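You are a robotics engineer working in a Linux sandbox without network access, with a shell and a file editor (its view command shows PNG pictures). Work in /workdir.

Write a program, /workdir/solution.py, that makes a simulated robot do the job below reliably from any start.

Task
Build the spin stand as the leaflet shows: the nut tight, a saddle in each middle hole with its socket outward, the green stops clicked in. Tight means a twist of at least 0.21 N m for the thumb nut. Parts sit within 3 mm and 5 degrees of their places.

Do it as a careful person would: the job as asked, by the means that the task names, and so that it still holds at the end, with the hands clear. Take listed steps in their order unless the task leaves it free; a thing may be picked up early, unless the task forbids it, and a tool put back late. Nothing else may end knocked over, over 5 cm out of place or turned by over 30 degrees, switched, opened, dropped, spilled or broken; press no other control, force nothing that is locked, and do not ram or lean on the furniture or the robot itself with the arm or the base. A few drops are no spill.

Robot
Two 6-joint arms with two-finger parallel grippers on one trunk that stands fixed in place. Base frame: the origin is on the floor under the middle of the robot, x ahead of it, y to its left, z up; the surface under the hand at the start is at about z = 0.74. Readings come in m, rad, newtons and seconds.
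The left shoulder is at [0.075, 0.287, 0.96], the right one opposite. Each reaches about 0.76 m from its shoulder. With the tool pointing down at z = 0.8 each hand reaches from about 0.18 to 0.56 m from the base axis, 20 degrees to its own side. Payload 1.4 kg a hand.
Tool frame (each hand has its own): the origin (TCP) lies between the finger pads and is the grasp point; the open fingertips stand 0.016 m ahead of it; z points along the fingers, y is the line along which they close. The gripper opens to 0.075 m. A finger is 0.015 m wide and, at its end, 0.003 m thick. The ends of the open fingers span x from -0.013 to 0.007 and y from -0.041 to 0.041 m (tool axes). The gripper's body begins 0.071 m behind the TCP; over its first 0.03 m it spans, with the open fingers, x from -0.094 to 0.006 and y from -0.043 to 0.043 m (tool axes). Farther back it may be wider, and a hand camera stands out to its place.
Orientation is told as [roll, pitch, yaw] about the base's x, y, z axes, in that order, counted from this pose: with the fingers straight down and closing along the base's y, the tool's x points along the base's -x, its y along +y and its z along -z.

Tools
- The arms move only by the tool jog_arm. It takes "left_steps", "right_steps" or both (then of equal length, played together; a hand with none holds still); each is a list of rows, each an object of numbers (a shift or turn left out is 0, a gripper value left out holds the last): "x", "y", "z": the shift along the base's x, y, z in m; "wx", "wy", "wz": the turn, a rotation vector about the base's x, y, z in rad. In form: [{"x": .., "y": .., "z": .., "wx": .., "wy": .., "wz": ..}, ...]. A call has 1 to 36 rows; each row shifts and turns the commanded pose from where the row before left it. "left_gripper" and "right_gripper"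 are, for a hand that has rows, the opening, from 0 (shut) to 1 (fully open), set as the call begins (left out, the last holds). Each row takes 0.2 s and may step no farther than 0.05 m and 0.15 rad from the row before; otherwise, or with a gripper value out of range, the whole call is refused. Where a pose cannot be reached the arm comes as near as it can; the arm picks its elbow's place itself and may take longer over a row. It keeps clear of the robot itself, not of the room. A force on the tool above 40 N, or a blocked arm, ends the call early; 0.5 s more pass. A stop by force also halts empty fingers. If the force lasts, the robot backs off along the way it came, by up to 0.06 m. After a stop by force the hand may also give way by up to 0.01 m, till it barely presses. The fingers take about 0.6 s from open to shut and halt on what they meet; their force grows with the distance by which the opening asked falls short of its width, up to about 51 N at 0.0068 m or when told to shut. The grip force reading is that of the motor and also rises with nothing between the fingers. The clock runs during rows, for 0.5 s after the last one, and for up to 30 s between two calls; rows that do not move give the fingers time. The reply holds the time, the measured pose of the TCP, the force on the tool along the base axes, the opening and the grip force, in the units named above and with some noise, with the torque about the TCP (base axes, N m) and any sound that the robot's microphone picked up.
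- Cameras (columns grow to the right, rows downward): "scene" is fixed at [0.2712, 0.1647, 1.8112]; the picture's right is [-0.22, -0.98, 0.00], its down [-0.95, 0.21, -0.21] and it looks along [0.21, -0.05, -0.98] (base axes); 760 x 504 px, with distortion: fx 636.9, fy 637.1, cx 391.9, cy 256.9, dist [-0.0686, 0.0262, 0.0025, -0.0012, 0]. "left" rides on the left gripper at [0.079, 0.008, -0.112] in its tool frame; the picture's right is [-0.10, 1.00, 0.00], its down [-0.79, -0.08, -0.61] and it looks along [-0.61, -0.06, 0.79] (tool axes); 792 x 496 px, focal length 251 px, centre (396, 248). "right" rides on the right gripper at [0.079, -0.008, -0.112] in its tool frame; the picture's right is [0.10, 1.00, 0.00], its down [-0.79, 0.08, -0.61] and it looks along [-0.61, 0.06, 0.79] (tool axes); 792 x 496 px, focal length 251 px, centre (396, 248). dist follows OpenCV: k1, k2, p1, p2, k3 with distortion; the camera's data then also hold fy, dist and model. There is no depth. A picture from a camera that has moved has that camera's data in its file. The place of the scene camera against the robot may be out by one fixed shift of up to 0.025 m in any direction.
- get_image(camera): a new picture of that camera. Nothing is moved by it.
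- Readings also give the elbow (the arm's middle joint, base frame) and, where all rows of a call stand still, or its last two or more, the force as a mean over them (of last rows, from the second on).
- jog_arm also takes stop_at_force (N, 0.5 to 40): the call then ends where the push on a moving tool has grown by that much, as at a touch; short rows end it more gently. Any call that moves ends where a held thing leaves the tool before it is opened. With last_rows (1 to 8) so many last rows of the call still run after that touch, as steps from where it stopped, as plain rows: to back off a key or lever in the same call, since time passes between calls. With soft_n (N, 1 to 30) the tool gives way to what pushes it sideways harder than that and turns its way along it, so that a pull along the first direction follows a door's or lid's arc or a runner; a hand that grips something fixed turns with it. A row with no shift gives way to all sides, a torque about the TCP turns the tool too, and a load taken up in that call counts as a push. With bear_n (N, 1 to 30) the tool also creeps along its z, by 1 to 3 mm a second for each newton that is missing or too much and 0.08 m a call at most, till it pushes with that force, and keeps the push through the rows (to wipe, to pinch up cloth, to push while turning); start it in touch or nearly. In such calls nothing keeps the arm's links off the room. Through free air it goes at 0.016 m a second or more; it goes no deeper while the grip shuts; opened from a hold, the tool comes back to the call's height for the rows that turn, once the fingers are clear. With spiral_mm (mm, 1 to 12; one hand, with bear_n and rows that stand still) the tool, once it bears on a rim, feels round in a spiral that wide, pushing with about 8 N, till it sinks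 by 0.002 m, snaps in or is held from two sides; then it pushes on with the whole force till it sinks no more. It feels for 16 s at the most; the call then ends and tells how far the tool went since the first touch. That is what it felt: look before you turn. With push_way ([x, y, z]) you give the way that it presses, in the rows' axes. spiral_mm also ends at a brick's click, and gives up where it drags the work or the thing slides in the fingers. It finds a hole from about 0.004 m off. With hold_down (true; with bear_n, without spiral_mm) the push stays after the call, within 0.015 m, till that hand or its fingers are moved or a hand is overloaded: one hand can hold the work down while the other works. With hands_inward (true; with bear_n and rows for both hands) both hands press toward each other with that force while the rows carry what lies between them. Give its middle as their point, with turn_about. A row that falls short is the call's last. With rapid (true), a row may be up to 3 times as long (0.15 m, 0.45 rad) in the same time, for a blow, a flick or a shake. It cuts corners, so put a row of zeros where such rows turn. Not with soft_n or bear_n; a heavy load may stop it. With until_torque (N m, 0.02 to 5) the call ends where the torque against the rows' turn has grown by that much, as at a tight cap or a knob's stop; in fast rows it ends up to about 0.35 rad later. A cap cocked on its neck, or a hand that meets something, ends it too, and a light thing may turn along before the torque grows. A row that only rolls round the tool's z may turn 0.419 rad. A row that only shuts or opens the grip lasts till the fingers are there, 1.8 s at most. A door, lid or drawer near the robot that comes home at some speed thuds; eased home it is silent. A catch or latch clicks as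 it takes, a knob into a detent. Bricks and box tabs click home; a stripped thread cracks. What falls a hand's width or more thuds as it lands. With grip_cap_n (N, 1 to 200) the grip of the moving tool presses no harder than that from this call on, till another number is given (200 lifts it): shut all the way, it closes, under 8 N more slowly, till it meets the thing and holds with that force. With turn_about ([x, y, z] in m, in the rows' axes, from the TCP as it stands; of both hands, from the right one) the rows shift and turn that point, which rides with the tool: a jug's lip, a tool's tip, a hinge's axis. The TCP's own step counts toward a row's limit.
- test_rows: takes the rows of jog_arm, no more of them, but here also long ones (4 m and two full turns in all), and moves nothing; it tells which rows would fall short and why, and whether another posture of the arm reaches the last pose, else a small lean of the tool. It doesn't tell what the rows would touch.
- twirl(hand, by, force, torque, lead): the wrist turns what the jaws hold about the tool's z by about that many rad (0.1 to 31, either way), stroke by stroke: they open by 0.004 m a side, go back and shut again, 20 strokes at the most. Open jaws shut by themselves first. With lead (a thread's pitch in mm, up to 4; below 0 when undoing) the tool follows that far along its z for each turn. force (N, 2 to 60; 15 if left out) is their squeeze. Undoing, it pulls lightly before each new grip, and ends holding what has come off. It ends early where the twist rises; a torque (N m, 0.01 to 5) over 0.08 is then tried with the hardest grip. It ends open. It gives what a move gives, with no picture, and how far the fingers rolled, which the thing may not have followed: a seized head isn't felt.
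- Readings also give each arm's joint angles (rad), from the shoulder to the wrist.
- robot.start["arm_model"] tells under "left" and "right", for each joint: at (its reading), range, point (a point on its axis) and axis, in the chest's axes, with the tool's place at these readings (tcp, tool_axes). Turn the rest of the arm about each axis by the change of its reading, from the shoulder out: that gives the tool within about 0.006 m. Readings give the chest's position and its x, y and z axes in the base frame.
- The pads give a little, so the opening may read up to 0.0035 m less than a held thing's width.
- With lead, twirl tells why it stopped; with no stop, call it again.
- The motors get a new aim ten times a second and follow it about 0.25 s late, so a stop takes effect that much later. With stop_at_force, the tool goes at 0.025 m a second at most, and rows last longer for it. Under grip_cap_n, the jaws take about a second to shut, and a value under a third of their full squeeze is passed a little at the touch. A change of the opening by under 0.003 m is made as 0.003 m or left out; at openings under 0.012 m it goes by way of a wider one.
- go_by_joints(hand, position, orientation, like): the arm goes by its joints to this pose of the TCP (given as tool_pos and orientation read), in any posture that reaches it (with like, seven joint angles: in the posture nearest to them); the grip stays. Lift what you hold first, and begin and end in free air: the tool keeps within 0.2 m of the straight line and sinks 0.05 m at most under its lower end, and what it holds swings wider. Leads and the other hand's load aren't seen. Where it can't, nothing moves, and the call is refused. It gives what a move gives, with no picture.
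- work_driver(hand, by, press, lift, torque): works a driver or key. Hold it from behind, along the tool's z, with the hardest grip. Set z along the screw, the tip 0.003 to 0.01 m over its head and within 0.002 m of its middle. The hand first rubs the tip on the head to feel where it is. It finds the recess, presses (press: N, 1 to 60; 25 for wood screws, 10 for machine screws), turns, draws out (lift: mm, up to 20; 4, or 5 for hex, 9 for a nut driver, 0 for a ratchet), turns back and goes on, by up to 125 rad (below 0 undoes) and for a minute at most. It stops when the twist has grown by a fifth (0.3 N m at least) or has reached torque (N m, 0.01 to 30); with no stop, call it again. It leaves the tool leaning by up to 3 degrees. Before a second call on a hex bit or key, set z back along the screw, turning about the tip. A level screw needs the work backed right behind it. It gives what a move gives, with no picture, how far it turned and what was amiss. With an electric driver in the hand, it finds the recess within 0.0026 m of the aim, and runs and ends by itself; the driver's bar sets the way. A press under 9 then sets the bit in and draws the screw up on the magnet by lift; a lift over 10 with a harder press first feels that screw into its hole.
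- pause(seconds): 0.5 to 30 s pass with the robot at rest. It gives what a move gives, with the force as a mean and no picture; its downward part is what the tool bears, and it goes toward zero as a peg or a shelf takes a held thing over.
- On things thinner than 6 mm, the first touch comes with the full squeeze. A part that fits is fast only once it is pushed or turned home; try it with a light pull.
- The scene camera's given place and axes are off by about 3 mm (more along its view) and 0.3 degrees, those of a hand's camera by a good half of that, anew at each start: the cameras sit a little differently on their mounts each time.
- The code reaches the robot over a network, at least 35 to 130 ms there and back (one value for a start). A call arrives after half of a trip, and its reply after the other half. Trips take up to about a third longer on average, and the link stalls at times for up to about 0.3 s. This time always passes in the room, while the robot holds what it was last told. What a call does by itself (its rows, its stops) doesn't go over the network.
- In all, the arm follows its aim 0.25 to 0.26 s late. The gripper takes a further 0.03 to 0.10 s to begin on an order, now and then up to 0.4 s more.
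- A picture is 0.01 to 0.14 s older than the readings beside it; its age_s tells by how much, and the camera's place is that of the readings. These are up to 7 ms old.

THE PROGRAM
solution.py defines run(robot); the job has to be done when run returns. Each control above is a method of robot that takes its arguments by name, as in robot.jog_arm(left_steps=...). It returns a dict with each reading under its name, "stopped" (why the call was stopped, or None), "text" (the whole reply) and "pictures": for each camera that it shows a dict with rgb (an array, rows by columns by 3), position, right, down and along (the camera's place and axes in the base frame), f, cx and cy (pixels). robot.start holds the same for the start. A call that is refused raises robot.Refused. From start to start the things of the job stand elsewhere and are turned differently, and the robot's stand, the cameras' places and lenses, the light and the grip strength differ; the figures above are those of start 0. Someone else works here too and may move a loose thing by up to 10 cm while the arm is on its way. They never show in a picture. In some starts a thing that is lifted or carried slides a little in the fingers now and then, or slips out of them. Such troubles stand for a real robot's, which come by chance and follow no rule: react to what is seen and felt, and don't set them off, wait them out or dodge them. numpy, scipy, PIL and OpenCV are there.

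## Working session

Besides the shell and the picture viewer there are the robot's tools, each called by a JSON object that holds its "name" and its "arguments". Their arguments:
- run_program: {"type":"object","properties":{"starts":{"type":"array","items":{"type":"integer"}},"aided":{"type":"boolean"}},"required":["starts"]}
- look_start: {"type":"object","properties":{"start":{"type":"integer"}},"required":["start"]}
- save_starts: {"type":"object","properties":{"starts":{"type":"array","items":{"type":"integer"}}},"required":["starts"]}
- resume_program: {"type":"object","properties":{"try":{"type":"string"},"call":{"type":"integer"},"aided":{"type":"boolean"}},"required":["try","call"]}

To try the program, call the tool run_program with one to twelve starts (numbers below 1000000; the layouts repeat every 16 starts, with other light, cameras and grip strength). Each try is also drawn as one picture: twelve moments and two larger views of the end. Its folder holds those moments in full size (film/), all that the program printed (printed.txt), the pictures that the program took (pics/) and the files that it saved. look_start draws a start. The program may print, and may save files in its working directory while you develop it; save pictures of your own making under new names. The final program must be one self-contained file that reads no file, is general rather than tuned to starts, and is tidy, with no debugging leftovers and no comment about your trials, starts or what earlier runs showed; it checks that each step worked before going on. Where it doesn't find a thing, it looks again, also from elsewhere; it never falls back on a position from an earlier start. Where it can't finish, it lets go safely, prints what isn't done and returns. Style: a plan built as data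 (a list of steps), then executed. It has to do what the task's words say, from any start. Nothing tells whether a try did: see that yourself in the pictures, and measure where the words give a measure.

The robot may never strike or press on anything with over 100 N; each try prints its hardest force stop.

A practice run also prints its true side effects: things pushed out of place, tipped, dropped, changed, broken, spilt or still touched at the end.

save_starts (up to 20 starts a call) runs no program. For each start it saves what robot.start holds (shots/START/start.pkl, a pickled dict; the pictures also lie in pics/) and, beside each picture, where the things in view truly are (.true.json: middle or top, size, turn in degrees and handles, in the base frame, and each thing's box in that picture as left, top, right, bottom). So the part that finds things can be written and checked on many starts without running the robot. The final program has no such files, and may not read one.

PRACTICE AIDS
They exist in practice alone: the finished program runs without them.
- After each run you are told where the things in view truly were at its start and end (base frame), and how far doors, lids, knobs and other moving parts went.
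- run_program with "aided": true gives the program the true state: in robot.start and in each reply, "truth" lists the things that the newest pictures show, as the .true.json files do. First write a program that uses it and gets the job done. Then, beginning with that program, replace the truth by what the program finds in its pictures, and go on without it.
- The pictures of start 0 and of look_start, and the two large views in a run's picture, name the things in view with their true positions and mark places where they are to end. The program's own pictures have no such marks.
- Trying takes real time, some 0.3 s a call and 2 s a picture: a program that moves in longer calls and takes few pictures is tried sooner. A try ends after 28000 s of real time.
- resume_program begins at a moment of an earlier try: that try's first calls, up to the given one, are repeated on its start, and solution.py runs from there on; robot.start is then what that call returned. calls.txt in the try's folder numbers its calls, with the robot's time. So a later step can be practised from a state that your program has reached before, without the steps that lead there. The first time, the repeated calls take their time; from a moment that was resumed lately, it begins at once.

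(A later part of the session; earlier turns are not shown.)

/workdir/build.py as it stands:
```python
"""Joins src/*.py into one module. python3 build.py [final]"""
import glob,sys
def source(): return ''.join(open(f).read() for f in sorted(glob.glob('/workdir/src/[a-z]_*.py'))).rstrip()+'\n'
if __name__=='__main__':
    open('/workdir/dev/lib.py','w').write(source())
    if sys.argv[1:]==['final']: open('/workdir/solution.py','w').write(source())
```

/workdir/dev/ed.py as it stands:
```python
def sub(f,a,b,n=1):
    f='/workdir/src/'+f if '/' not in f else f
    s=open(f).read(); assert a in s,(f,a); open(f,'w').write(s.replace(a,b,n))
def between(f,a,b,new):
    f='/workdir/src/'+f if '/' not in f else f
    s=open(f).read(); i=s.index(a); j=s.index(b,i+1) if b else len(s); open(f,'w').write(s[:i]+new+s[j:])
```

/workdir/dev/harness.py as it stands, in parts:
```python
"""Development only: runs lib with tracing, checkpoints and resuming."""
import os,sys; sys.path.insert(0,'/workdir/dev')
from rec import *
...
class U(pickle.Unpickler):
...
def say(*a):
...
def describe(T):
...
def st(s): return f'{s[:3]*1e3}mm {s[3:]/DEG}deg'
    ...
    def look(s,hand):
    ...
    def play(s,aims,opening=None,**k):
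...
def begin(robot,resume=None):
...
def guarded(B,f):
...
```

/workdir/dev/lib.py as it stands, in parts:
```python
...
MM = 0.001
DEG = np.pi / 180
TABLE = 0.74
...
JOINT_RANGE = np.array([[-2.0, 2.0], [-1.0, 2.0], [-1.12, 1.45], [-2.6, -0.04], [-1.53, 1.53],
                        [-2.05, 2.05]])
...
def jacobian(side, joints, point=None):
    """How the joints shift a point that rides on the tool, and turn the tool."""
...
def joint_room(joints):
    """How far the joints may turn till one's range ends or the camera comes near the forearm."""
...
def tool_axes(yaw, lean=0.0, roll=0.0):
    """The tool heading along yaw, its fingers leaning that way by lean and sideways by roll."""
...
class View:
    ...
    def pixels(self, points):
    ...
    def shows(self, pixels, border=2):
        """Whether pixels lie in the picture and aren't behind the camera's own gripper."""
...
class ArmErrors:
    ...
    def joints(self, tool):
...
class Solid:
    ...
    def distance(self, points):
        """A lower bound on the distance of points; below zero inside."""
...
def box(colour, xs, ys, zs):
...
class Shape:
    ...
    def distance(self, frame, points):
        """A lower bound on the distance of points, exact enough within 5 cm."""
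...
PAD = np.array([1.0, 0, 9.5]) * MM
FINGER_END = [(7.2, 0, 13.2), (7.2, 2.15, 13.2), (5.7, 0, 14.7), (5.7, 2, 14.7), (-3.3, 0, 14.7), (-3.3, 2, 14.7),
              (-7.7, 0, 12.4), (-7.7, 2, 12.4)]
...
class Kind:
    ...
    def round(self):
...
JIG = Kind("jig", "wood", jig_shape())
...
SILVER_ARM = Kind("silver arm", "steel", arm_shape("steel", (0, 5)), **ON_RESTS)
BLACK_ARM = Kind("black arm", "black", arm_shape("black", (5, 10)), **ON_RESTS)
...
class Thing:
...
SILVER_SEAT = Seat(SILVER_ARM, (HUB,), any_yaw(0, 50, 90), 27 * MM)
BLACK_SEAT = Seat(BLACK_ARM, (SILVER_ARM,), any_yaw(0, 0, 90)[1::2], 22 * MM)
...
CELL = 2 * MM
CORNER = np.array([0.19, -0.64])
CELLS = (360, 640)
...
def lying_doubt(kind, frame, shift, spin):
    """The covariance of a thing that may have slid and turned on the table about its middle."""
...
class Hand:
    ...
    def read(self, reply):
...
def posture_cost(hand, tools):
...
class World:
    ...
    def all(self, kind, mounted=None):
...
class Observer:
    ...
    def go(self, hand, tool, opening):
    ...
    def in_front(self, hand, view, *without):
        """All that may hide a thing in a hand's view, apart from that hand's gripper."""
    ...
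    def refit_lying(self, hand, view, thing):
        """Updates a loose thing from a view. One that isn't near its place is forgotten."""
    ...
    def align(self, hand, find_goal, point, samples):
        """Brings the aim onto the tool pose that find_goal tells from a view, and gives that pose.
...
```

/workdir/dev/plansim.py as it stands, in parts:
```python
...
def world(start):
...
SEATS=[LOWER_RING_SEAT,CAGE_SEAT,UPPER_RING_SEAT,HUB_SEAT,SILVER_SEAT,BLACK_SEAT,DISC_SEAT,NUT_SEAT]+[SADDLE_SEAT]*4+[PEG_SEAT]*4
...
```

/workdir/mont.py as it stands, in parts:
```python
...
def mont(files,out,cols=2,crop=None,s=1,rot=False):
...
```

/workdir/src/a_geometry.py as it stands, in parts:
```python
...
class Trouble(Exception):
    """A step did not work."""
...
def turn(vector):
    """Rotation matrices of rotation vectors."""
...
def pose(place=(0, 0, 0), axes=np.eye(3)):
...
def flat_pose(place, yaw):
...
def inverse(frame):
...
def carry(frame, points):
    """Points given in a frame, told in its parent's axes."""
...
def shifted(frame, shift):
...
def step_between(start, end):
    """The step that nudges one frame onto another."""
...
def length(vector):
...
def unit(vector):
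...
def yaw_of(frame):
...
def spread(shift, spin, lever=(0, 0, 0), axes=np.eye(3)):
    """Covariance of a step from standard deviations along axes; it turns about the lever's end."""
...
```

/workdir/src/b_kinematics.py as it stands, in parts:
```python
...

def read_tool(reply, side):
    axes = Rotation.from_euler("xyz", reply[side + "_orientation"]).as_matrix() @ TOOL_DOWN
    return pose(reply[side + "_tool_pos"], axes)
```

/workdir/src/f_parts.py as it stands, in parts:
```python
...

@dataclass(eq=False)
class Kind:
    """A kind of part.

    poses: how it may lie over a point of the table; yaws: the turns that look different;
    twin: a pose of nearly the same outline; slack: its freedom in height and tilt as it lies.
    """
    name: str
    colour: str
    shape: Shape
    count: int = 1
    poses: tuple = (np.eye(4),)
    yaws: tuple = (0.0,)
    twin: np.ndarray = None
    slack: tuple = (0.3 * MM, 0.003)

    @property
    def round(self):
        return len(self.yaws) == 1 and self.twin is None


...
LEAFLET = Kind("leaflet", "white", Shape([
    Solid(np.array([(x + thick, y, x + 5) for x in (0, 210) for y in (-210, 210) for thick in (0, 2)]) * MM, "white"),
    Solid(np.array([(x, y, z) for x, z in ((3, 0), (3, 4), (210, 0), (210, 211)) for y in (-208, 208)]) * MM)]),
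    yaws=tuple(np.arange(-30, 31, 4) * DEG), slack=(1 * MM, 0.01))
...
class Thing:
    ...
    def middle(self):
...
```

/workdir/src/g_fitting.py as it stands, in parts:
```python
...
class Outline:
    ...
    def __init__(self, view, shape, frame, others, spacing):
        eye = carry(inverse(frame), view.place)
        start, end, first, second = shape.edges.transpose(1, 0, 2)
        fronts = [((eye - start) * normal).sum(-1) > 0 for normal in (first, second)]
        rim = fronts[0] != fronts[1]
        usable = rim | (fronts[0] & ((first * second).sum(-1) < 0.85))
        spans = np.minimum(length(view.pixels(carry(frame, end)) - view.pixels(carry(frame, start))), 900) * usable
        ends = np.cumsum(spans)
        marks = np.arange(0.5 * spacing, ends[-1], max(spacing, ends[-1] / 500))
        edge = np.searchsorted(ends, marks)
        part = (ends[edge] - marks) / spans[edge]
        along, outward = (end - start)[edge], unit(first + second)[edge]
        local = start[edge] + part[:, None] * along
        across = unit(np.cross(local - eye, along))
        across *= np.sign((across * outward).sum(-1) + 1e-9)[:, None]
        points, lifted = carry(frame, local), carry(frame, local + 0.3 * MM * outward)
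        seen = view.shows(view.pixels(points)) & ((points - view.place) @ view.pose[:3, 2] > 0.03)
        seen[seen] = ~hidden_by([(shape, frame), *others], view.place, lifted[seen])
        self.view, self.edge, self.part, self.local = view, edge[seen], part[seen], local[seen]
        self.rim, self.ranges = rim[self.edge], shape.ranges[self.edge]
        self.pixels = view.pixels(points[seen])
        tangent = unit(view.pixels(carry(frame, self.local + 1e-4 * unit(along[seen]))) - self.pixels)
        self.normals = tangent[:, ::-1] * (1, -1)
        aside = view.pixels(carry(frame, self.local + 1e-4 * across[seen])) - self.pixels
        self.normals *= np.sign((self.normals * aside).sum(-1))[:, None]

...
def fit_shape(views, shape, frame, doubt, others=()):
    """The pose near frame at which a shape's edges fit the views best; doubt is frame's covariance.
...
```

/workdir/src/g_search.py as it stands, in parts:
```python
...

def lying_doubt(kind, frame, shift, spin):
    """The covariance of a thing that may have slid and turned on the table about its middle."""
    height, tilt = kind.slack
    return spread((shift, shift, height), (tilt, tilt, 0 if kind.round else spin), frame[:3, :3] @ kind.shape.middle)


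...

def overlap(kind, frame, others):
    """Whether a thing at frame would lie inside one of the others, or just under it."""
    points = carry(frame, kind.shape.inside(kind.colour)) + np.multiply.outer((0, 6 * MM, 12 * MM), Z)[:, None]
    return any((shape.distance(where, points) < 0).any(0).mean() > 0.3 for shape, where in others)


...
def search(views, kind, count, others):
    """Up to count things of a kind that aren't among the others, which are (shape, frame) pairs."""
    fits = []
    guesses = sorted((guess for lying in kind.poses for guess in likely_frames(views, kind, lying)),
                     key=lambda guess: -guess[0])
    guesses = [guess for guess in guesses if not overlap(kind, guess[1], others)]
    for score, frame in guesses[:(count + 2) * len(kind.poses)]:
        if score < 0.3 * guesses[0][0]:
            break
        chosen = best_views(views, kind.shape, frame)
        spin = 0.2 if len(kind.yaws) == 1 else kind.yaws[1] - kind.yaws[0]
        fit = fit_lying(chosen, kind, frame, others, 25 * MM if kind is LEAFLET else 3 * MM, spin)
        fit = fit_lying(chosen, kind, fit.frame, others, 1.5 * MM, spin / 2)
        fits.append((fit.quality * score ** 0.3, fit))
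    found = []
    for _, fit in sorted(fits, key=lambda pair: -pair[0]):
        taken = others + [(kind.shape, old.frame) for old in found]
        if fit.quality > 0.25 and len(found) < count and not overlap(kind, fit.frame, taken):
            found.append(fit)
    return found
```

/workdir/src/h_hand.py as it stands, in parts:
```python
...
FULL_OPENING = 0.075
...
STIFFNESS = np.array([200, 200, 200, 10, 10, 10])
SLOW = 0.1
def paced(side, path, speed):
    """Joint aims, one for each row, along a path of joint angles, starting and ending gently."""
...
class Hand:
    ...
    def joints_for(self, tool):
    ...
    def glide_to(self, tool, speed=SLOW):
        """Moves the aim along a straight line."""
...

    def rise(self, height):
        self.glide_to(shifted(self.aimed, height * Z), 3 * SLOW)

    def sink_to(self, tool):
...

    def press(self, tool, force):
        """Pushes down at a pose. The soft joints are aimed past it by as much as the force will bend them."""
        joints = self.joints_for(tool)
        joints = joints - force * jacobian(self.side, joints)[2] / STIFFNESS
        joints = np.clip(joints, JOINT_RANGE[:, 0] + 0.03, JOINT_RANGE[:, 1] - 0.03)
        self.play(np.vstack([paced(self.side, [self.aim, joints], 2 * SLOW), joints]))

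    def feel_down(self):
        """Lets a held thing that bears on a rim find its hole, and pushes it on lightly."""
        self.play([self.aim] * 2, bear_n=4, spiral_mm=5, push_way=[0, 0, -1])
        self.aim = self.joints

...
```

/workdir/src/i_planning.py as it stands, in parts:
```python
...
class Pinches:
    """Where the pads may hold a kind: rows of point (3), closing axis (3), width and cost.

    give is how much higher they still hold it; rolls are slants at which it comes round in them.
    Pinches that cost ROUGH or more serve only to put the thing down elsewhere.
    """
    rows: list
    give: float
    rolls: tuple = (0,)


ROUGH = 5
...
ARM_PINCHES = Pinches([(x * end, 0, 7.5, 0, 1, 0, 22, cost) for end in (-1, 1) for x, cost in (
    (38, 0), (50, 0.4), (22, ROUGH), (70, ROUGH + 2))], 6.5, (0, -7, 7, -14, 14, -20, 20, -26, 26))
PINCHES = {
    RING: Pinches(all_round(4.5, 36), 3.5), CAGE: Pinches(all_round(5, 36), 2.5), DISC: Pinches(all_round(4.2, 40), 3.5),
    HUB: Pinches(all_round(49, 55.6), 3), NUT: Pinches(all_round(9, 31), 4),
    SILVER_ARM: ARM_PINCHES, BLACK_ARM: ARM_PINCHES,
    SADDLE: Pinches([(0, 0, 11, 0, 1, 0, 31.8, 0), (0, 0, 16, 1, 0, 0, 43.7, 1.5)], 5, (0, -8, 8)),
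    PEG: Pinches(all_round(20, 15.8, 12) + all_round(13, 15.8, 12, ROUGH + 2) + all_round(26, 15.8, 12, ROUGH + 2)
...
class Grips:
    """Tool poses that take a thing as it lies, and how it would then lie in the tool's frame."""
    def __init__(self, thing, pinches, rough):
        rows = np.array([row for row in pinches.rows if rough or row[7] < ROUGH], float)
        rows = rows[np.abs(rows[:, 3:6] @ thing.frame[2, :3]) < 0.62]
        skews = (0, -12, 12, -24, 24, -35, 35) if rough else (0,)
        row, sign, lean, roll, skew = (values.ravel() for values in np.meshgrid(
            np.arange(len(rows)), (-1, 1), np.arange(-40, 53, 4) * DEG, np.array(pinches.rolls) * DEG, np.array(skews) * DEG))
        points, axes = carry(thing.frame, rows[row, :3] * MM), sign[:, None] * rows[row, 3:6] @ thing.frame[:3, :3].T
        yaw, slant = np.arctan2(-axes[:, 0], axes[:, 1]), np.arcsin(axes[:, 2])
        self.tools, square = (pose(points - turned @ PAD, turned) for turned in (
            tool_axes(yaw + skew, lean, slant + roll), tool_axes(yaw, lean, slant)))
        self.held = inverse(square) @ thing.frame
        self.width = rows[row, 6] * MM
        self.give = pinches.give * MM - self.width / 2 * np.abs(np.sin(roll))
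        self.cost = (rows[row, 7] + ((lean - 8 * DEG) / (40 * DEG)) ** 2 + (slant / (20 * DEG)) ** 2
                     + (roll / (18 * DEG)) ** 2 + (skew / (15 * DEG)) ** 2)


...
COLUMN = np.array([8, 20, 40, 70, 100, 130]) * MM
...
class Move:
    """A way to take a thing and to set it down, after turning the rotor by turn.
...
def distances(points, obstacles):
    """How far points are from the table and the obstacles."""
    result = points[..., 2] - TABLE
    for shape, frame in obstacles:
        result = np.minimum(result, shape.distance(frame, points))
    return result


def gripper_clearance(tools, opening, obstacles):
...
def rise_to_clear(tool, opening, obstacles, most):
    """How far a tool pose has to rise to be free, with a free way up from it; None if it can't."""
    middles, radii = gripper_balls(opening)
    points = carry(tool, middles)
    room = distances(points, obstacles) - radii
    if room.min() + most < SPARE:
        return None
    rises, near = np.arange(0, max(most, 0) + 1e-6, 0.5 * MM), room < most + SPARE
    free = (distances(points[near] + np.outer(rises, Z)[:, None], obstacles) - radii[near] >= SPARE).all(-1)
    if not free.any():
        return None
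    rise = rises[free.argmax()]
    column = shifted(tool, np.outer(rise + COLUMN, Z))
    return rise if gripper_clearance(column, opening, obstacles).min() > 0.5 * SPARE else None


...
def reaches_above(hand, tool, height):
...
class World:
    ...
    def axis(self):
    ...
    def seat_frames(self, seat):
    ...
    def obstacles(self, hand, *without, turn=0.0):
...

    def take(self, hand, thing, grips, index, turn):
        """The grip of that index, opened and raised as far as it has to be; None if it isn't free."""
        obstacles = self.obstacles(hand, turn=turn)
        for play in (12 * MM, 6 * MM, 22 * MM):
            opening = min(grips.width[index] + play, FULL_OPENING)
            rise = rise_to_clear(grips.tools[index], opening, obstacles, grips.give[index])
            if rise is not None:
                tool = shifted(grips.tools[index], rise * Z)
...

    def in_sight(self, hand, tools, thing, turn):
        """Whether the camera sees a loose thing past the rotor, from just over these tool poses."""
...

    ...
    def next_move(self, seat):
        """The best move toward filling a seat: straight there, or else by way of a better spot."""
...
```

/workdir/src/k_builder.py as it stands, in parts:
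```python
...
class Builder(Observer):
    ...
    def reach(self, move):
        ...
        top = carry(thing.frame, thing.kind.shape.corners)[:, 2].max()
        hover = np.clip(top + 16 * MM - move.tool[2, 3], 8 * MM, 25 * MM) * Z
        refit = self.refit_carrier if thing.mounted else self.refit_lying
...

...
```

```bash
cd /workdir; grep "=== state" runs/025_start10/trace.txt; cat > /tmp/p.py <<'E'
import sys; sys.path.insert(0,'/workdir/dev')
from ed import *
sub('g_fitting.py','''        spans = np.minimum(length(view.pixels(carry(frame, end)) - view.pixels(carry(frame, start))), 900) * usable
''','''        corners = carry(frame, shape.edges[:, :2])
        usable &= view.shows(view.pixels(corners)).any(-1) & ((corners - view.place) @ view.pose[:3, 2] > 0.03).all(-1)
        spans = length(np.diff(view.pixels(corners), axis=1)[:, 0]) * usable
''')
sub('g_fitting.py','''        seen = view.shows(view.pixels(points)) & ((points - view.place) @ view.pose[:3, 2] > 0.03)
''','''        seen = view.shows(view.pixels(points))
''')
between('h_hand.py','    def press(self','    def feel_down','''    def press(self, tools, force):
        """Pushes down at a pose or along poses. The soft joints are aimed past them by as much as the force will bend them."""
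        path = [joints - force * jacobian(self.side, joints)[2] / STIFFNESS for joints in np.atleast_2d(self.joints_for(tools))]
        path = np.clip(path, JOINT_RANGE[:, 0] + 0.03, JOINT_RANGE[:, 1] - 0.03)
        self.play(np.vstack([paced(self.side, [self.aim, *path], 2 * SLOW), path[-1]]))

''')
E
python3 /tmp/p.py; python3 build.py; cat > solution.py <<'E'
import sys; sys.path.insert(0,'/workdir/dev')
from harness import *
def run(robot):
    B=begin(robot,('025_start10','survey1'))
    def f():
        W=B.world; h=B.hands[0]; bar=W.all(SILVER_ARM)[0]
        end=max((-1,1),key=lambda e:carry(bar.frame,(e*.1,0,0))[1])
        def best(p,way):
            yaw,lean,roll=(v.ravel() for v in np.meshgrid(np.arange(-180,180,10)*DEG,np.arange(-40,50,5)*DEG,np.arange(-50,51,5)*DEG))
            A=tool_axes(yaw,lean,roll); tips=np.array([(x,y,z) for x,z in ((7.2,13.2),(5.7,14.7),(-3.3,14.7),(-7.7,12.4)) for y in (-2,2)])*MM
            T=np.einsum('nij,kj->nki',A,tips); low=T[np.arange(len(T)),T[...,2].argmin(1)]
            tools=pose(p-low,A)
            c=posture_cost(h,tools)+posture_cost(h,shifted(tools,way))+(np.arccos(-A[:,2,2])/(30*DEG))**2
            return tools[c.argmin()]
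        for force,dist in ((3,0.04),(6,0.04)):
            p=carry(bar.frame,(end*.115,0,.010)); way=bar.frame[:3,0]*end*dist
            tool=best(p,way); say('tool',describe(tool))
            grip=inverse(bar.frame)@tool
            B.go(h,shifted(tool,0.05*Z),0)
            over=B.align(h,lambda v:shifted(B.refit_lying(h,v,bar)@grip,0.01*Z),PAD,1)
            on=shifted(over,-0.01*Z); before=bar.frame.copy()
            h.glide_to(on); h.press(on,force); v=B.look(h)
            h.press(shifted(on,np.outer(np.linspace(0,1,6),way)),force); v2=B.look(h)
            say('tool moved',st(step_between(v.tool,v2.tool)))
            h.press(h.tool,0); h.rise(0.06); v=B.look(h)
            fits=[fit_shape([v],bar.kind.shape,shifted(before,k*way),lying_doubt(bar.kind,before,4*MM,0.05),B.in_front(h,v,bar)) for k in (0,.25,.5,.75,1)]
            bar.frame=max(fits,key=lambda f:f.quality).frame
            say('bar moved',st(step_between(before,bar.frame)))
    guarded(B,f)
E
```

```text
  25 === state survey0 at call 25 cpu 11
  57 === state m1 at call 57 cpu 14
  89 === state m2 at call 89 cpu 17
 128 === state m3 at call 128 cpu 20
 164 === state m4 at call 164 cpu 23
 168 === state t1 at call 168 cpu 23
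 194 === state survey1 at call 194 cpu 29
 203 === state t2 at call 203 cpu 30
 229 === state survey2 at call 229 cpu 34
 240 === state t3 at call 240 cpu 35
 266 === state survey3 at call 266 cpu 39
 272 === state t4 at call 272 cpu 39
 298 === state survey4 at call 298 cpu 44
 309 === state t5 at call 309 cpu 46
```

{"name": "resume_program", "arguments": {"try": "025_start10", "call": 194}}

```text
start 10: the program ran to its end; ended at 336 s after 2 calls; force stops 0; side effects: none; picture: runs/026_start10/film.png
truly, at the start (base frame, m): bearing ring middle [0.483, -0.065, 0.76], turned -90.0 degrees; ball cage middle [0.553, -0.065, 0.761], turned -90.0 degrees; bearing ring middle [0.483, -0.135, 0.76], turned -90.0 degrees; red hub middle [0.318, 0.208, 0.778], turned -134.0 degrees; silver arm middle [0.659, 0.262, 0.753], turned -80.0 degrees; black arm middle [0.622, -0.248, 0.756], turned 85.0 degrees; clamp disc middle [0.553, -0.135, 0.76], turned -90.0 degrees; yellow saddle middle [0.508, 0.213, 0.749], turned -135.0 degrees; yellow saddle middle [0.421, 0.235, 0.749], turned 113.0 degrees; yellow saddle middle [0.555, 0.312, 0.749], turned 7.0 degrees; yellow saddle middle [0.557, 0.453, 0.749], turned 62.0 degrees; thumb nut middle [0.421, -0.061, 0.746], turned -175.0 degrees; green stop peg middle [0.403, -0.117, 0.748], turned -13.0 degrees; green stop peg middle [0.344, -0.213, 0.748], turned -60.0 degrees; green stop peg middle [0.422, -0.303, 0.748], turned -27.0 degrees; green stop peg middle [0.354, -0.084, 0.748], turned 36.0 degrees
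truly, at the end (base frame, m): bearing ring middle [0.458, 0.06, 0.772], turned 70.0 degrees; red hub middle [0.458, 0.06, 0.822], turned -130.0 degrees; silver arm middle [0.683, 0.23, 0.745], turned -81.0 degrees; black arm middle [0.622, -0.248, 0.756], turned 85.0 degrees; clamp disc middle [0.553, -0.135, 0.76], turned -90.0 degrees; yellow saddle middle [0.508, 0.213, 0.749], turned -135.0 degrees; yellow saddle middle [0.421, 0.235, 0.749], turned 113.0 degrees; yellow saddle middle [0.555, 0.312, 0.749], turned 7.0 degrees; yellow saddle middle [0.557, 0.453, 0.749], turned 62.0 degrees; thumb nut middle [0.421, -0.061, 0.746], turned -175.0 degrees; green stop peg middle [0.403, -0.117, 0.748], turned -13.0 degrees; green stop peg middle [0.344, -0.213, 0.748], turned -60.0 degrees; green stop peg middle [0.422, -0.303, 0.748], turned -27.0 degrees; green stop peg middle [0.354, -0.084, 0.748], turned 36.0 degrees; round foot middle [0.458, 0.06, 0.782], turned -90.0 degrees; spin stand leaflet middle [0.831, 0.085, 0.873], turned -91.0 degrees
solution.py:13: RuntimeWarning: invalid value encountered in arccos
  c=posture_cost(h,tools)+posture_cost(h,shifted(tools,way))+(np.arccos(-A[:,2,2])/(30*DEG))**2
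ne 42, in g
    r=f(s,*a,**k)
  File "/workdir/dev/lib.py", line 1845, in align
    raise Trouble(f"the {hand.side} hand's goal is not as planned")
lib.Trouble: the left hand's goal is not as planned
```

```bash
cd /workdir; cut -c1-190 runs/026_start10/trace.txt
```

```text
 194 tool [660.2 349.4  24.2] y-170 l0 r0
 194 go left [660.2 349.4  74.2] y-170 l0 r0 0
 195    go.follow l rows22 trail[-0.3 -1.2  5.7] F[-9.6  0.2  0.3] Tz0.01 open0.0
 195 align left . [1.0 0.0 9.5] 1
 196  look left hits 16/25 sd0.56 tool [600.6 378.1  72.8] y-114 l0 r-0 vs model [ 0.2 -0.1  0.0]
 196    fit fit_lying silver arm q0.75 n310 d[ 0.5 -3.6 -1.1]mm [0.4 0.4 0.3]deg
 196  TROUBLE the left hand's goal is not as planned
 196 
 196 === state error at call 196 cpu 1
```

```bash
cd /workdir; sed -i 's/np.arccos(-A\[:,2,2\])/np.arccos(np.clip(-A[:,2,2],-1,1))/' solution.py
```

```text
(no output)
```

{"name": "resume_program", "arguments": {"try": "025_start10", "call": 194}}

```text
start 10: the program ran to its end; ended at 386 s after 35 calls; force stops 0; side effects: none; picture: runs/027_start10/film.png
truly, at the start (base frame, m): bearing ring middle [0.483, -0.065, 0.76], turned -90.0 degrees; ball cage middle [0.553, -0.065, 0.761], turned -90.0 degrees; bearing ring middle [0.483, -0.135, 0.76], turned -90.0 degrees; red hub middle [0.318, 0.208, 0.778], turned -134.0 degrees; silver arm middle [0.659, 0.262, 0.753], turned -80.0 degrees; black arm middle [0.622, -0.248, 0.756], turned 85.0 degrees; clamp disc middle [0.553, -0.135, 0.76], turned -90.0 degrees; yellow saddle middle [0.508, 0.213, 0.749], turned -135.0 degrees; yellow saddle middle [0.421, 0.235, 0.749], turned 113.0 degrees; yellow saddle middle [0.555, 0.312, 0.749], turned 7.0 degrees; yellow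 saddle middle [0.557, 0.453, 0.749], turned 62.0 degrees; thumb nut middle [0.421, -0.061, 0.746], turned -175.0 degrees; green stop peg middle [0.403, -0.117, 0.748], turned -13.0 degrees; green stop peg middle [0.344, -0.213, 0.748], turned -60.0 degrees; green stop peg middle [0.422, -0.303, 0.748], turned -27.0 degrees; green stop peg middle [0.354, -0.084, 0.748], turned 36.0 degrees
truly, at the end (base frame, m): bearing ring middle [0.458, 0.06, 0.772], turned 70.0 degrees; red hub middle [0.458, 0.06, 0.822], turned -130.0 degrees; silver arm middle [0.686, 0.273, 0.745], turned -86.0 degrees; black arm middle [0.622, -0.248, 0.756], turned 85.0 degrees; clamp disc middle [0.553, -0.135, 0.76], turned -90.0 degrees; yellow saddle middle [0.508, 0.213, 0.749], turned -135.0 degrees; yellow saddle middle [0.421, 0.235, 0.749], turned 113.0 degrees; yellow saddle middle [0.555, 0.312, 0.749], turned 7.0 degrees; yellow saddle middle [0.557, 0.453, 0.749], turned 62.0 degrees; thumb nut middle [0.421, -0.061, 0.746], turned -175.0 degrees; green stop peg middle [0.403, -0.117, 0.748], turned -13.0 degrees; green stop peg middle [0.344, -0.213, 0.748], turned -60.0 degrees; green stop peg middle [0.422, -0.303, 0.748], turned -27.0 degrees; green stop peg middle [0.354, -0.084, 0.748], turned 36.0 degrees; spin stand leaflet middle [0.831, 0.085, 0.873], turned -91.0 degrees; round foot middle [0.458, 0.06, 0.782], turned -90.0 degrees
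```

```bash
cd /workdir; cut -c1-190 runs/027_start10/trace.txt
```

```text
 194 tool [661.9 348.9  23.9] y110 l-6 r-25
 194 go left [661.9 348.9  73.9] y110 l-6 r-25 0
 195    go.follow l rows15 trail[-5.5 -1.7  2.9] F[-10.0  -0.6   0.9] Tz-0.09 open0.0
 195 align left . [1.0 0.0 9.5] 1
 196  look left hits 17/28 sd0.88 tool [658.1 345.7  77.6] y108 l-5 r-25 vs model [ 0.2 -0.1 -0.0]
 196    fit fit_lying silver arm q0.72 n348 d[1.6 0.2 0.4]mm [ 2.7 -8.2  0.5]deg
 197    align.sink_to l rows18 trail[2.7 3.3 2.2] F[1.4 0.3 1.1] Tz0.05 open0.0
 198  look left hits 13/23 sd0.98 tool [662.1 352.7  42.0] y113 l-7 r-34 vs model [-0.1  0.4  0.1]
 198    fit fit_lying silver arm q0.64 n346 d[ 3.4  2.3 -7.2]mm [ 1.4 -7.7  0.0]deg
 199    align.sink_to l rows15 trail[-1.7  0.6 -2.5] F[-5.8 -0.5  3.1] Tz0.10 open0.0
 200  look left hits 12/20 sd0.97 tool [658.0 350.0  25.5] y112 l-9 r-41 vs model [-0.0  0.2 -0.1]
 200    fit fit_lying silver arm q0.31 n321 d[1.3 1.3 7.7]mm [-0.2 -0.8  0.1]deg
 201    align.sink_to l rows10 trail[-0.7  0.7 -0.4] F[-5.8 -0.8  3.4] Tz0.04 open0.0
 202  look left hits 11/20 sd0.89 tool [660.0 350.2  34.8] y112 l-10 r-42 vs model [ 0.3 -0.4 -0.2]
 202    fit fit_lying silver arm q0.31 n351 d[ 2.5  1.3 -4.8]mm [ 0.3 -2.5 -0.0]deg
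 203    align.sink_to l rows11 trail[-1.1  0.4 -1.0] F[-3.7  0.0  3.1] Tz0.07 open0.0
 204  look left hits 11/21 sd0.87 tool [660.5 352.9  28.7] y113 l-12 r-45 vs model [ 0.0  0.2 -0.0]
 204    fit fit_lying silver arm q0.31 n326 d[ 1.2  1.3 -0.2]mm [-1.8 -2.8 -1.4]deg
 205    align.sink_to l rows11 trail[0.5 0.2 0.3] F[-5.3 -0.4  3.8] Tz0.04 open0.0
 205  -> [664.2 354.5  24.2] y114 l-18 r-46
 206   glide_to.follow l rows5 trail[4.6 0.0 6.7] F[-5.7 -0.7  5.3] Tz0.05 open0.0
 207   f.press l rows6 trail[17.0  1.1 22.5] F[-6.5  0.0  8.0] Tz0.03 open0.0
 208 look left hits 9/16 sd0.91 tool [670.5 355.1  21.6] y115 l-20 r-48 vs model [0.5 0.1 0.6]
 209   f.press l rows8 trail[18.9 -5.9 23.4] F[-4.6 -3.9  7.3] Tz0.07 open0.0
 210 look left hits 10/17 sd0.96 tool [667.1 383.1  21.3] y114 l-22 r-48 vs model [ 1.2 -1.5 -0.3]
 210 tool moved [-3.4 28.0 -0.3]mm [-1.4 -0.2 -2.0]deg
 211   f.press l rows8 trail[ 1.2 -1.8  1.7] F[ 0.0 -1.2  3.7] Tz0.05 open0.0
 212   glide_to.follow l rows7 trail[ 1.8 -1.7 -2.5] F[ 1.0 -1.3 -4.3] Tz0.02 open0.0
 213 look left hits 11/17 sd0.87 tool [666.6 382.4  76.0] y114 l-23 r-48 vs model [-0.4 -0.1 -0.8]
 213 bar moved [-1.3 27.8 -9.4]mm [-1.2 -3.6 -1.5]deg
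 213 tool [667.1 390.3   3.1] y110 l0 r-30
 213 go left [667.1 390.3  53.1] y110 l0 r-30 0
 214    go.follow l rows6 trail[ 4.5 -2.1  4.1] F[-1.5  0.2  1.3] Tz-0.03 open0.0
 214 align left . [1.0 0.0 9.5] 1
 215  look left hits 17/29 sd0.75 tool [672.4 390.3  57.5] y109 l-1 r-31 vs model [0.1 0.5 0.1]
 215    fit fit_lying silver arm q0.51 n340 d[-6.0 -3.7  5.1]mm [3.7 1.5 1.7]deg
 216    align.sink_to l rows13 trail[-3.8  2.5 -2.0] F[-5.1 -1.4  1.5] Tz0.05 open0.0
 217  look left hits 20/32 sd0.63 tool [654.9 387.0  27.5] y110 l6 r-29 vs model [-0.0  0.3 -0.0]
 217    fit fit_lying silver arm q0.68 n231 d[ 0.8 -1.0  2.2]mm [-0.6  0.5 -0.1]deg
 218    align.sink_to l rows10 trail[ 0.6 -0.9 -0.0] F[1.1 0.1 2.8] Tz0.07 open0.0
 219  look left hits 18/29 sd0.62 tool [660.2 382.9  27.5] y109 l5 r-29 vs model [0.2 0.1 0.1]
 219    fit fit_lying silver arm q0.71 n224 d[-0.5 -0.5  1.0]mm [0.5 0.4 0.2]deg
 220    align.sink_to l rows10 trail[ 0.0  0.2 -0.2] F[-0.6  0.0  2.1] Tz0.05 open0.0
 221  look left hits 20/31 sd0.58 tool [658.5 383.3  28.7] y109 l6 r-29 vs model [-0.1  0.1 -0.1]
 221    fit fit_lying silver arm q0.68 n225 d[ 0.0  0.6 -0.0]mm [-0.4  0.1 -0.1]deg
 221  -> [659.0 383.8  28.9] y110 l5 r-29
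 222   glide_to.follow l rows5 trail[6.0 0.2 5.3] F[-8.1 -1.6  7.4] Tz0.06 open0.0
 223   f.press l rows7 trail[28.9  2.2 23.7] F[-5.8 -0.3 15.3] Tz0.02 open0.0
 224 look left hits 13/31 sd0.75 tool [668.2 383.3  24.4] y109 l4 r-31 vs model [ 1.5 -0.1  1.5]
 225   f.press l rows8 trail[ 34.7 -11.6  27.3] F[-5.3 -6.0 15.1] Tz0.10 open0.0
 226 look left hits 7/29 sd0.83 tool [669.6 404.8  23.6] y109 l-1 r-31 vs model [ 1.8 -1.4 -0.1]
 226 tool moved [ 1.4 21.5 -0.8]mm [-3.3 -1.3 -2.2]deg
 227   f.press l rows10 trail[ 4.6 -1.9  3.8] F[-5.1 -0.8  6.6] Tz0.00 open0.0
 228   glide_to.follow l rows7 trail[ 1.6 -2.7 -7.3] F[-0.2 -0.5 -3.1] Tz-0.02 open0.0
 229 look left hits 18/35 sd0.66 tool [666.1 402.9  72.0] y109 l-1 r-30 vs model [-1.3 -0.1 -1.4]
 229 bar moved [ 3.1 15.2  3.6]mm [ 0.1  3.6 -3.2]deg
```

```bash
cd /workdir; cat > /tmp/p.py <<'E'
import sys; sys.path.insert(0,'/workdir/dev')
from ed import *
# --- slack only in searches
between('g_search.py','def lying_doubt','def overlap','''def lying_doubt(kind, frame, shift, spin, slack=NO_SLACK):
    """The covariance of a thing that may have slid and turned on the table about its middle."""
    return spread((shift, shift, slack[0]), (NO_SLACK[1], slack[1], 0 if kind.round else spin),
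                  frame[:3, :3] @ kind.shape.middle, turn(yaw_of(frame) * Z))


def fit_lying(views, kind, frame, others, shift, spin, favour=1.0, slack=NO_SLACK):
    """The fit of a thing that lies near frame, or near the twin of that pose if that is better by favour."""
    starts = [frame] + ([frame @ kind.twin] if kind.twin is not None else [])
    fits = [fit_shape(views, kind.shape, start, lying_doubt(kind, start, shift, spin, slack), others) for start in starts]
    return fits[-1] if fits[-1].quality > favour * fits[0].quality else fits[0]


''')
sub('g_search.py','25 * MM if kind is LEAFLET else 3 * MM, spin)','25 * MM if kind is LEAFLET else 3 * MM, spin, slack=kind.slack)')
sub('g_search.py','1.5 * MM, spin / 2)','1.5 * MM, spin / 2, slack=np.divide(kind.slack, 2))')
sub('f_parts.py','''@dataclass(eq=False)
class Kind:''','''NO_SLACK = (0.3 * MM, 0.002)


@dataclass(eq=False)
class Kind:''')
sub('f_parts.py','slack: tuple = (0.3 * MM, 0.003)','slack: tuple = NO_SLACK')
# --- way up, margins
sub('b_kinematics.py','def read_tool','''def way_up(tool):
    """The steepest way up along the fingers' faces."""
    return unit(Z - tool[2, 1] * tool[:3, 1])


def read_tool''')
sub('i_planning.py','column = shifted(tool, np.outer(rise + COLUMN, Z))','column = shifted(tool, rise * Z + np.outer(COLUMN, way_up(tool)))')
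sub('i_planning.py','''    """How far points are from the table and the obstacles."""
    result = points[..., 2] - TABLE
''','''    """How far points are from the obstacles and the table, which the fingertips may graze."""
    result = points[..., 2] - TABLE + 1.5 * MM
''')
between('i_planning.py','        for play in (12 * MM, 6 * MM, 22 * MM):','    def in_sight','''        for play in (14 * MM, 8 * MM, 22 * MM):
            opening = min(grips.width[index] + play, FULL_OPENING)
            dip = (opening - grips.width[index]) / 2 * abs(grips.tools[index][2, 1])
            rises = [rise_to_clear(grips.tools[index], width, obstacles, grips.give[index] + dip) for width in (opening, opening - 5 * MM)]
            if None not in rises:
                rise = max(max(rises) - dip, 0)
                tool = shifted(grips.tools[index], rise * Z)
                held = shifted(grips.held[index], -rise * tool[2, :3])
                move = Move(hand, thing, tool, opening, grips.width[index], held, turn)
                return move if reaches_above(hand, tool, 0.03) else None
        return None

''')
sub('i_planning.py','''    Pinches that cost ROUGH or more serve only to put the thing down elsewhere.
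    """
    rows: list
    give: float
    rolls: tuple = (0,)
''','''    Pinches that cost ROUGH or more, and skewed ones, serve only to put the thing down elsewhere.
    """
    rows: list
    give: float
    rolls: tuple = (0,)
    skews: tuple = (0, -12, 12, -24, 24, -35, 35)
''')
sub('i_planning.py','''    (38, 0), (50, 0.4), (22, ROUGH), (70, ROUGH + 2))], 6.5, (0, -7, 7, -14, 14, -20, 20, -26, 26))''',
'''    (38, 0), (50, 0.4), (22, ROUGH), (70, ROUGH + 1), (90, ROUGH + 3))], 4.0, (0, -6, 6, -11, 11, -15, 15, -20, 20, -26, 26), (0,))''')
sub('i_planning.py','skews = (0, -12, 12, -24, 24, -35, 35) if rough else (0,)','skews = pinches.skews if rough else (0,)')
sub('h_hand.py','''    def rise(self, height):
        self.glide_to(shifted(self.aimed, height * Z), 3 * SLOW)
''','''    def rise(self, height):
        self.glide_to(shifted(self.aimed, height * (Z if self.load else way_up(self.aimed))), 3 * SLOW)
''')
between('k_builder.py','        hover = np.clip','    def take','''        up = way_up(move.tool)
        hover = np.clip(top + 18 * MM - move.tool[2, 3] + move.opening / 2 * abs(move.tool[2, 1]), 8 * MM, 28 * MM) * up
        refit = self.refit_carrier if thing.mounted else self.refit_lying
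        self.go(hand, shifted(move.tool, (0.04 if thing.mounted else 0.08) * up), move.opening)
        over = self.align(hand, lambda view: shifted(refit(hand, view, thing) @ grip, hover), PAD, 1 if thing.mounted else 2)
        hand.glide_to(shifted(over, -hover))

''')
E
python3 /tmp/p.py; python3 build.py; cd dev; python3 plansim.py 0 2 7 9 10 12 13 2>&1 | cut -c1-700
```

```text
0 [0.46 0.06] 14s screw160 | ASIDE green [ 0.4  -0.08]>[0.51 0.36] l c3.6 [y-133 l-8 r18]
2 [0.46 0.16] 13s EARLY green [0.58 0.15]>[ 0.3  -0.15] l c3.3 [y30 l20 r-6] | EARLY green [0.57 0.1 ]>[0.36 0.42] l c3.6 [y-61 l20 r6] | T-60 | screw148 | T120 | T-90
7 [0.46 0.06] 12s EARLY green [0.58 0.05]>[0.51 0.45] l c3.8 [y84 l-13 r-18] | silver arm: NONE [0.671 0.259 0.74 ] | screw160 | T60 | T-30
9 [0.51 0.11] 14s ASIDE black [ 0.68 -0.13]>[0.3  0.03] r c4.6 [y-94 l-18 r26] | screw156 | T-30 | T-30 | T-30 | ASIDE green [ 0.56 -0.24]>[ 0.33 -0.09] r c2.8 [y-64 l8 r6]
10 [0.46 0.06] 35s screw160 | ASIDE green [ 0.4  -0.12]>[ 0.51 -0.33] r c2.6 [y-13 l0 r6] | ASIDE green [ 0.42 -0.3 ]>[ 0.51 -0.42] r c2.6 [y-27 l0 r-6] | ASIDE green [ 0.35 -0.08]>[0.39 0.3 ] l c2.7 [y36 l8 r-6]
12 [0.51 0.01] 8s screw116 | T90 | ASIDE green [ 0.37 -0.27]>[ 0.33 -0.18] r c2.6 [y-19 l-0 r-6] | T60
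13 [0.46 0.16] 13s EARLY green [0.56 0.09]>[ 0.33 -0.06] l c3.9 [y1 l20 r-6] | silver arm: NONE [0.68  0.268 0.74 ] | screw148 | T120 | T30
```

```bash
cd /workdir; cat > /tmp/p.py <<'E'
import sys; sys.path.insert(0,'/workdir/dev')
from ed import *
sub('i_planning.py','(90, ROUGH + 3))], 4.0,','(90, ROUGH + 3))], 5.5,')
s=open('/workdir/src/i_planning.py').read()
s+='''# ---------------------------------------------------------------- dragging a bar that lies out of reach

STRIDE = 5 * MM
GYRATION = 0.095
FINGERTIPS = np.array([(x, y * side, z + 0.6) for x, y, z in FINGER_END for side in (-1, 1)]) * MM


def floor_plan(world, thing):
    """A function that tells how far points are from what a bar on the table has to keep off."""
    grid = np.stack(np.meshgrid(*map(np.arange, CELLS), [0], indexing="ij"), -1)[:, :, 0] * CELL + np.r_[CORNER, TABLE]
    room = -world.table.distance(grid)
    for other in world.things:
        if other is not thing and not other.mounted:
            room = np.minimum(room, other.kind.shape.distance(other.frame, grid + 3 * MM * Z) - (other.kind is not JIG) * 4 * MM)
    return lambda points: room[tuple(np.clip(np.rint((points[..., :2] - CORNER) / CELL).astype(int), 0, np.array(CELLS) - 1).T)].T


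def strokes(frame, room):
    """Ways to draw a point of a bar along it and then aside: the points, the bar's poses and which of them it gets to."""
    handle, veer, strides, bend = (values.ravel() for values in np.meshgrid(
        np.array([-135, -85, -35, 35, 85, 135]) * MM, np.arange(-9, 10, 3) * DEG, (0, 4, 10, 18, 26, 34, 42, 50),
        np.array([-120, -90, -65, -40, -20, 20, 40, 65, 90, 120]) * DEG))
    spine = np.outer(np.linspace(-0.144, 0.144, 25), X)
    least = np.minimum(room(carry(frame, spine)).min() - CELL, 10 * MM)
    handles, yaw, poses, free = np.outer(handle, X), np.full(len(handle), yaw_of(frame)), [], []
    place, ahead = carry(frame, handles), yaw + np.pi * (handle < 0)
    for count in range(80):
        poses.append(flat_pose(place, yaw) @ pose(-handles))
        free.append(room(carry(poses[-1], spine)).min(-1) >= least)
        heading = ahead + np.where(count < strides, veer, bend)
        place = place + STRIDE * turn(np.outer(heading, Z)) @ X
        yaw = yaw + STRIDE * np.sin(heading - yaw) * handle / (handle ** 2 + GYRATION ** 2)
    return handles, np.stack(poses, 1), np.minimum.accumulate(np.stack(free, 1), 1)


def ease_of_taking(hands, kind, frames, room):
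    """For poses of a bar on the table: the joints' room in its best grip, less for a slanted one."""
    grips = Grips(Thing(kind, np.eye(4)), Pinches(PINCHES[kind].rows, 0, (0, -13, 13), (0,)), True)
    chosen = np.random.default_rng(0).permutation(len(grips.tools))[:300]
    tools = frames[:, None] @ grips.tools[chosen]
    fingers = room(carry(tools, PAD + np.outer((-1, 1), Y) * 19 * MM)).min(-1)
    ease = np.max([joint_room(hand.errors.joints(tools)) for hand in hands], 0)
    return (np.minimum(ease, 0.25) - 0.01 * grips.cost[chosen] - (fingers < 2 * MM)).max(-1)


def fingertip_tools(world, thing, points):
    """The best hand, with its poses, to put the shut fingertips on a row of points; None if neither can."""
    axes = tool_axes(*(values.ravel() * DEG for values in np.meshgrid(np.arange(-180, 180, 15), np.arange(-40, 45, 10), np.arange(-50, 55, 5))))
    tips = FINGERTIPS @ axes.transpose(0, 2, 1)
    tools = pose(points - tips[np.arange(len(tips)), tips[..., 2].argmin(-1)][:, None], axes[:, None])
    options = []
    for hand in world.hands:
        costs = posture_cost(hand, tools[:, np.linspace(0, len(points) - 1, 5).astype(int)]).max(-1) + 10 * (1 + axes[:, 2, 2])
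        options += [(costs[index], hand, tools[index]) for index in np.flatnonzero(np.isfinite(costs))]
    for _, hand, path in sorted(options, key=lambda option: option[0])[:20]:
        if gripper_clearance(path, 0.0, world.obstacles(hand, thing)).min() > 3 * MM:
            return hand, path
    return None


def plan_drag(world, thing):
    """A hand, its poses and the poses of a bar that it drags to where that can be taken, or nearer to it."""
    room = floor_plan(world, thing)
    handles, poses, free = strokes(thing.frame, room)
    free[:, :-1] &= ~free[:, 1:] | (np.arange(free.shape[1] - 1) % 8 == 0)
    steps, ways = np.nonzero(free.T)
    ends = poses[ways, steps]
    first = np.unique(np.rint(np.c_[ends[:, :2, 3] / (4 * MM, 15 * MM), yaw_of(ends) / 0.04]), axis=0, return_index=True)[1]
    first = np.sort(first)[::len(first) // 1500 + 1]
    worth = ease_of_taking(world.hands, thing.kind, ends[first], room) - 0.25 * STRIDE * steps[first]
    for index in first[np.argsort(-worth)[:min(40, (worth > worth[0]).sum())]]:
        frames = poses[ways[index], :steps[index] + 1]
        found = fingertip_tools(world, thing, carry(frames, (handles[ways[index]] + 10 * MM * Z)[None])[:, 0])
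        if found:
            return *found, frames
    raise Trouble(f"the {thing.kind.name} lies out of reach")


'''
open('/workdir/src/i_planning.py','w').write(s)
E
python3 /tmp/p.py; python3 build.py; cd dev; cat > dragsim.py <<'E'
from plansim import *
def draw(W,t,frames):
    im=np.full((360,640,3),255,np.uint8)
    for th in W.things:
        for s in th.kind.shape.solids:
            c=carry(th.frame,s.corners)
            if th.kind is LEAFLET: c=c[c[:,2]<TABLE+0.02]
            if th is not t and len(c): cv2.fillConvexPoly(im,cv2.convexHull(((c[:,:2]-CORNER)/CELL)[:,::-1].astype(np.int32)),(120,120,120))
    for F,col in frames: cv2.polylines(im,[((carry(F,np.array([(-.15,-.011,0),(.15,-.011,0),(.15,.011,0),(-.15,.011,0)]))[:,:2]-CORNER)/CELL)[:,::-1].astype(np.int32)],True,col)
    return im[::-1,::-1][40:280].copy()
ims=[]
for start,kind,fr in ((5,BLACK_ARM,None),(7,SILVER_ARM,None),(13,SILVER_ARM,None),(10,SILVER_ARM,flat_pose((0.683,0.23,TABLE),-81*DEG))):
    W=world(start); W.table=box(None,(200,850),(W.axis[1]*1e3-560,W.axis[1]*1e3+540),(0,2000)); t=W.all(kind)[0]
    if fr is not None: t.frame=fr
    for seat in SEATS[:4]+([SILVER_SEAT] if kind is BLACK_ARM else []):
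        u=W.all(seat.kind,False)[0]; u.frame=W.seat_frames(seat)[0]; u.mounted=True
    seat=BLACK_SEAT if kind is BLACK_ARM else SILVER_SEAT; log=[(t.frame,(255,0,0))]
    for k in range(4):
        T0=time.process_time()
        try: m=W.next_move(seat); print(start,'MOVE',m.hand.side,describe(m.tool),'pinch',(inverse(t.frame)@m.tool@pose(PAD))[:3,3]*1e3,'open',m.opening,'turn',m.turn,'aside' if m.spots else '',f'c{m.cost:.1f} {time.process_time()-T0:.0f}s'); break
        except Trouble: pass
        T0=time.process_time()
        try: h,tools,frames=plan_drag(W,t)
        except Trouble as e: print(start,e); break
        t.frame=frames[-1]; log.append((t.frame,(0,0,255) if k==0 else (0,160,0)))
        print(start,'drag',h.side,describe(tools[0]),tools[0,:2,3].round(3),'->',tools[-1,:2,3].round(3),len(tools),'bar',t.place[:2].round(3),round(yaw_of(t.frame)/DEG),f'{time.process_time()-T0:.0f}s')
    ims.append(draw(W,t,log))
mont(ims,'/workdir/tmp/o.png',2)
E
/usr/bin/time -f %MkB python3 dragsim.py
```

```text
bash: /usr/bin/time: No such file or directory
```

View /workdir/tmp/o.png

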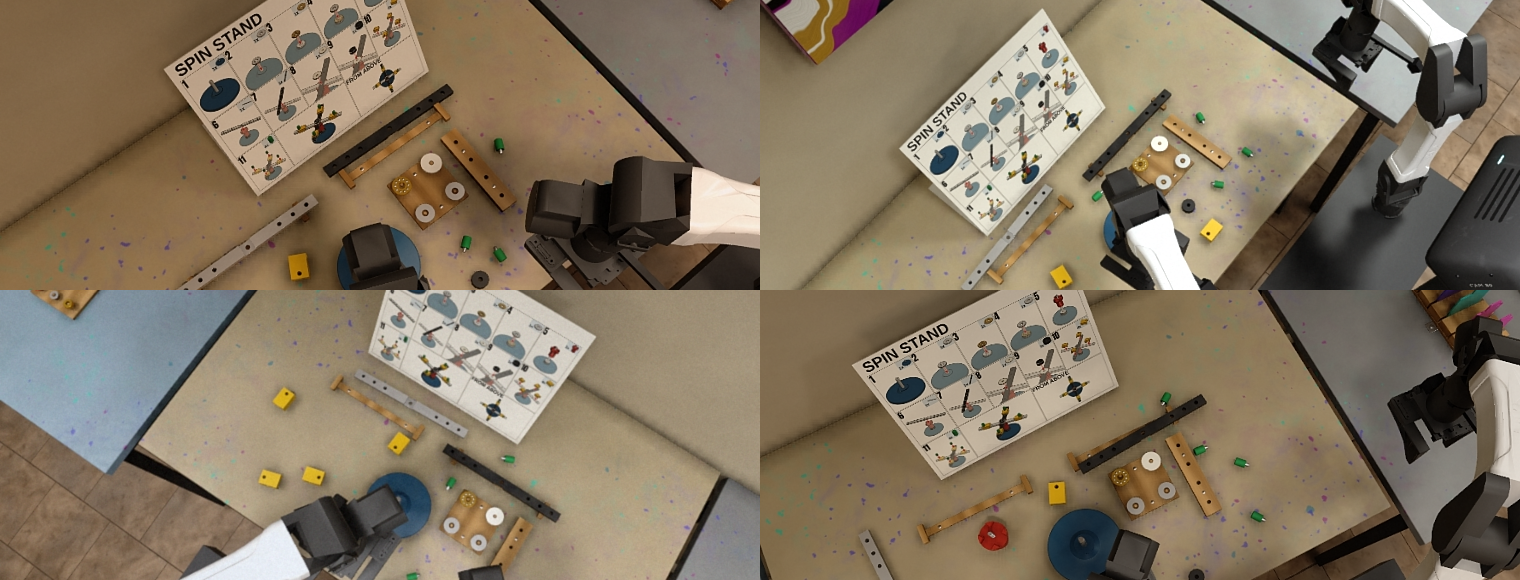

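```bash
cd /workdir/dev; python3 dragsim.py
```

```text
5 drag right y-90 l12 r35 [ 0.701 -0.207] -> [ 0.597 -0.375] 57 bar [ 0.671 -0.254] -119 2s
5 MOVE right y61 l32 r-11 pinch [38.      0.      9.6643] open 0.036 turn -0.5235987755982988  c5.2 0s
7 drag left y-75 l0 r30 [0.655 0.386] -> [0.54  0.554] 49 bar [0.611 0.443] 120 2s
7 MOVE left y120 l12 r-11 pinch [38.      0.      9.1643] open 0.036 turn 0.0  c1.3 0s
13 drag left y120 l-0 r-35 [0.666 0.404] -> [0.487 0.647] 80 bar [0.588 0.547] -47 2s
13 MOVE left y133 l-0 r-15 pinch [-38.      -0.       9.1883] open 0.036 turn 0.0  c0.9 0s
10 drag left y105 l-11 r-25 [0.673 0.263] -> [0.634 0.256] 9 bar [0.648 0.225] -73 1s
10 MOVE left y107 l-16 r-11 pinch [-50.      -0.       9.4011] open 0.044 turn 0.0  c1.6 0s
```

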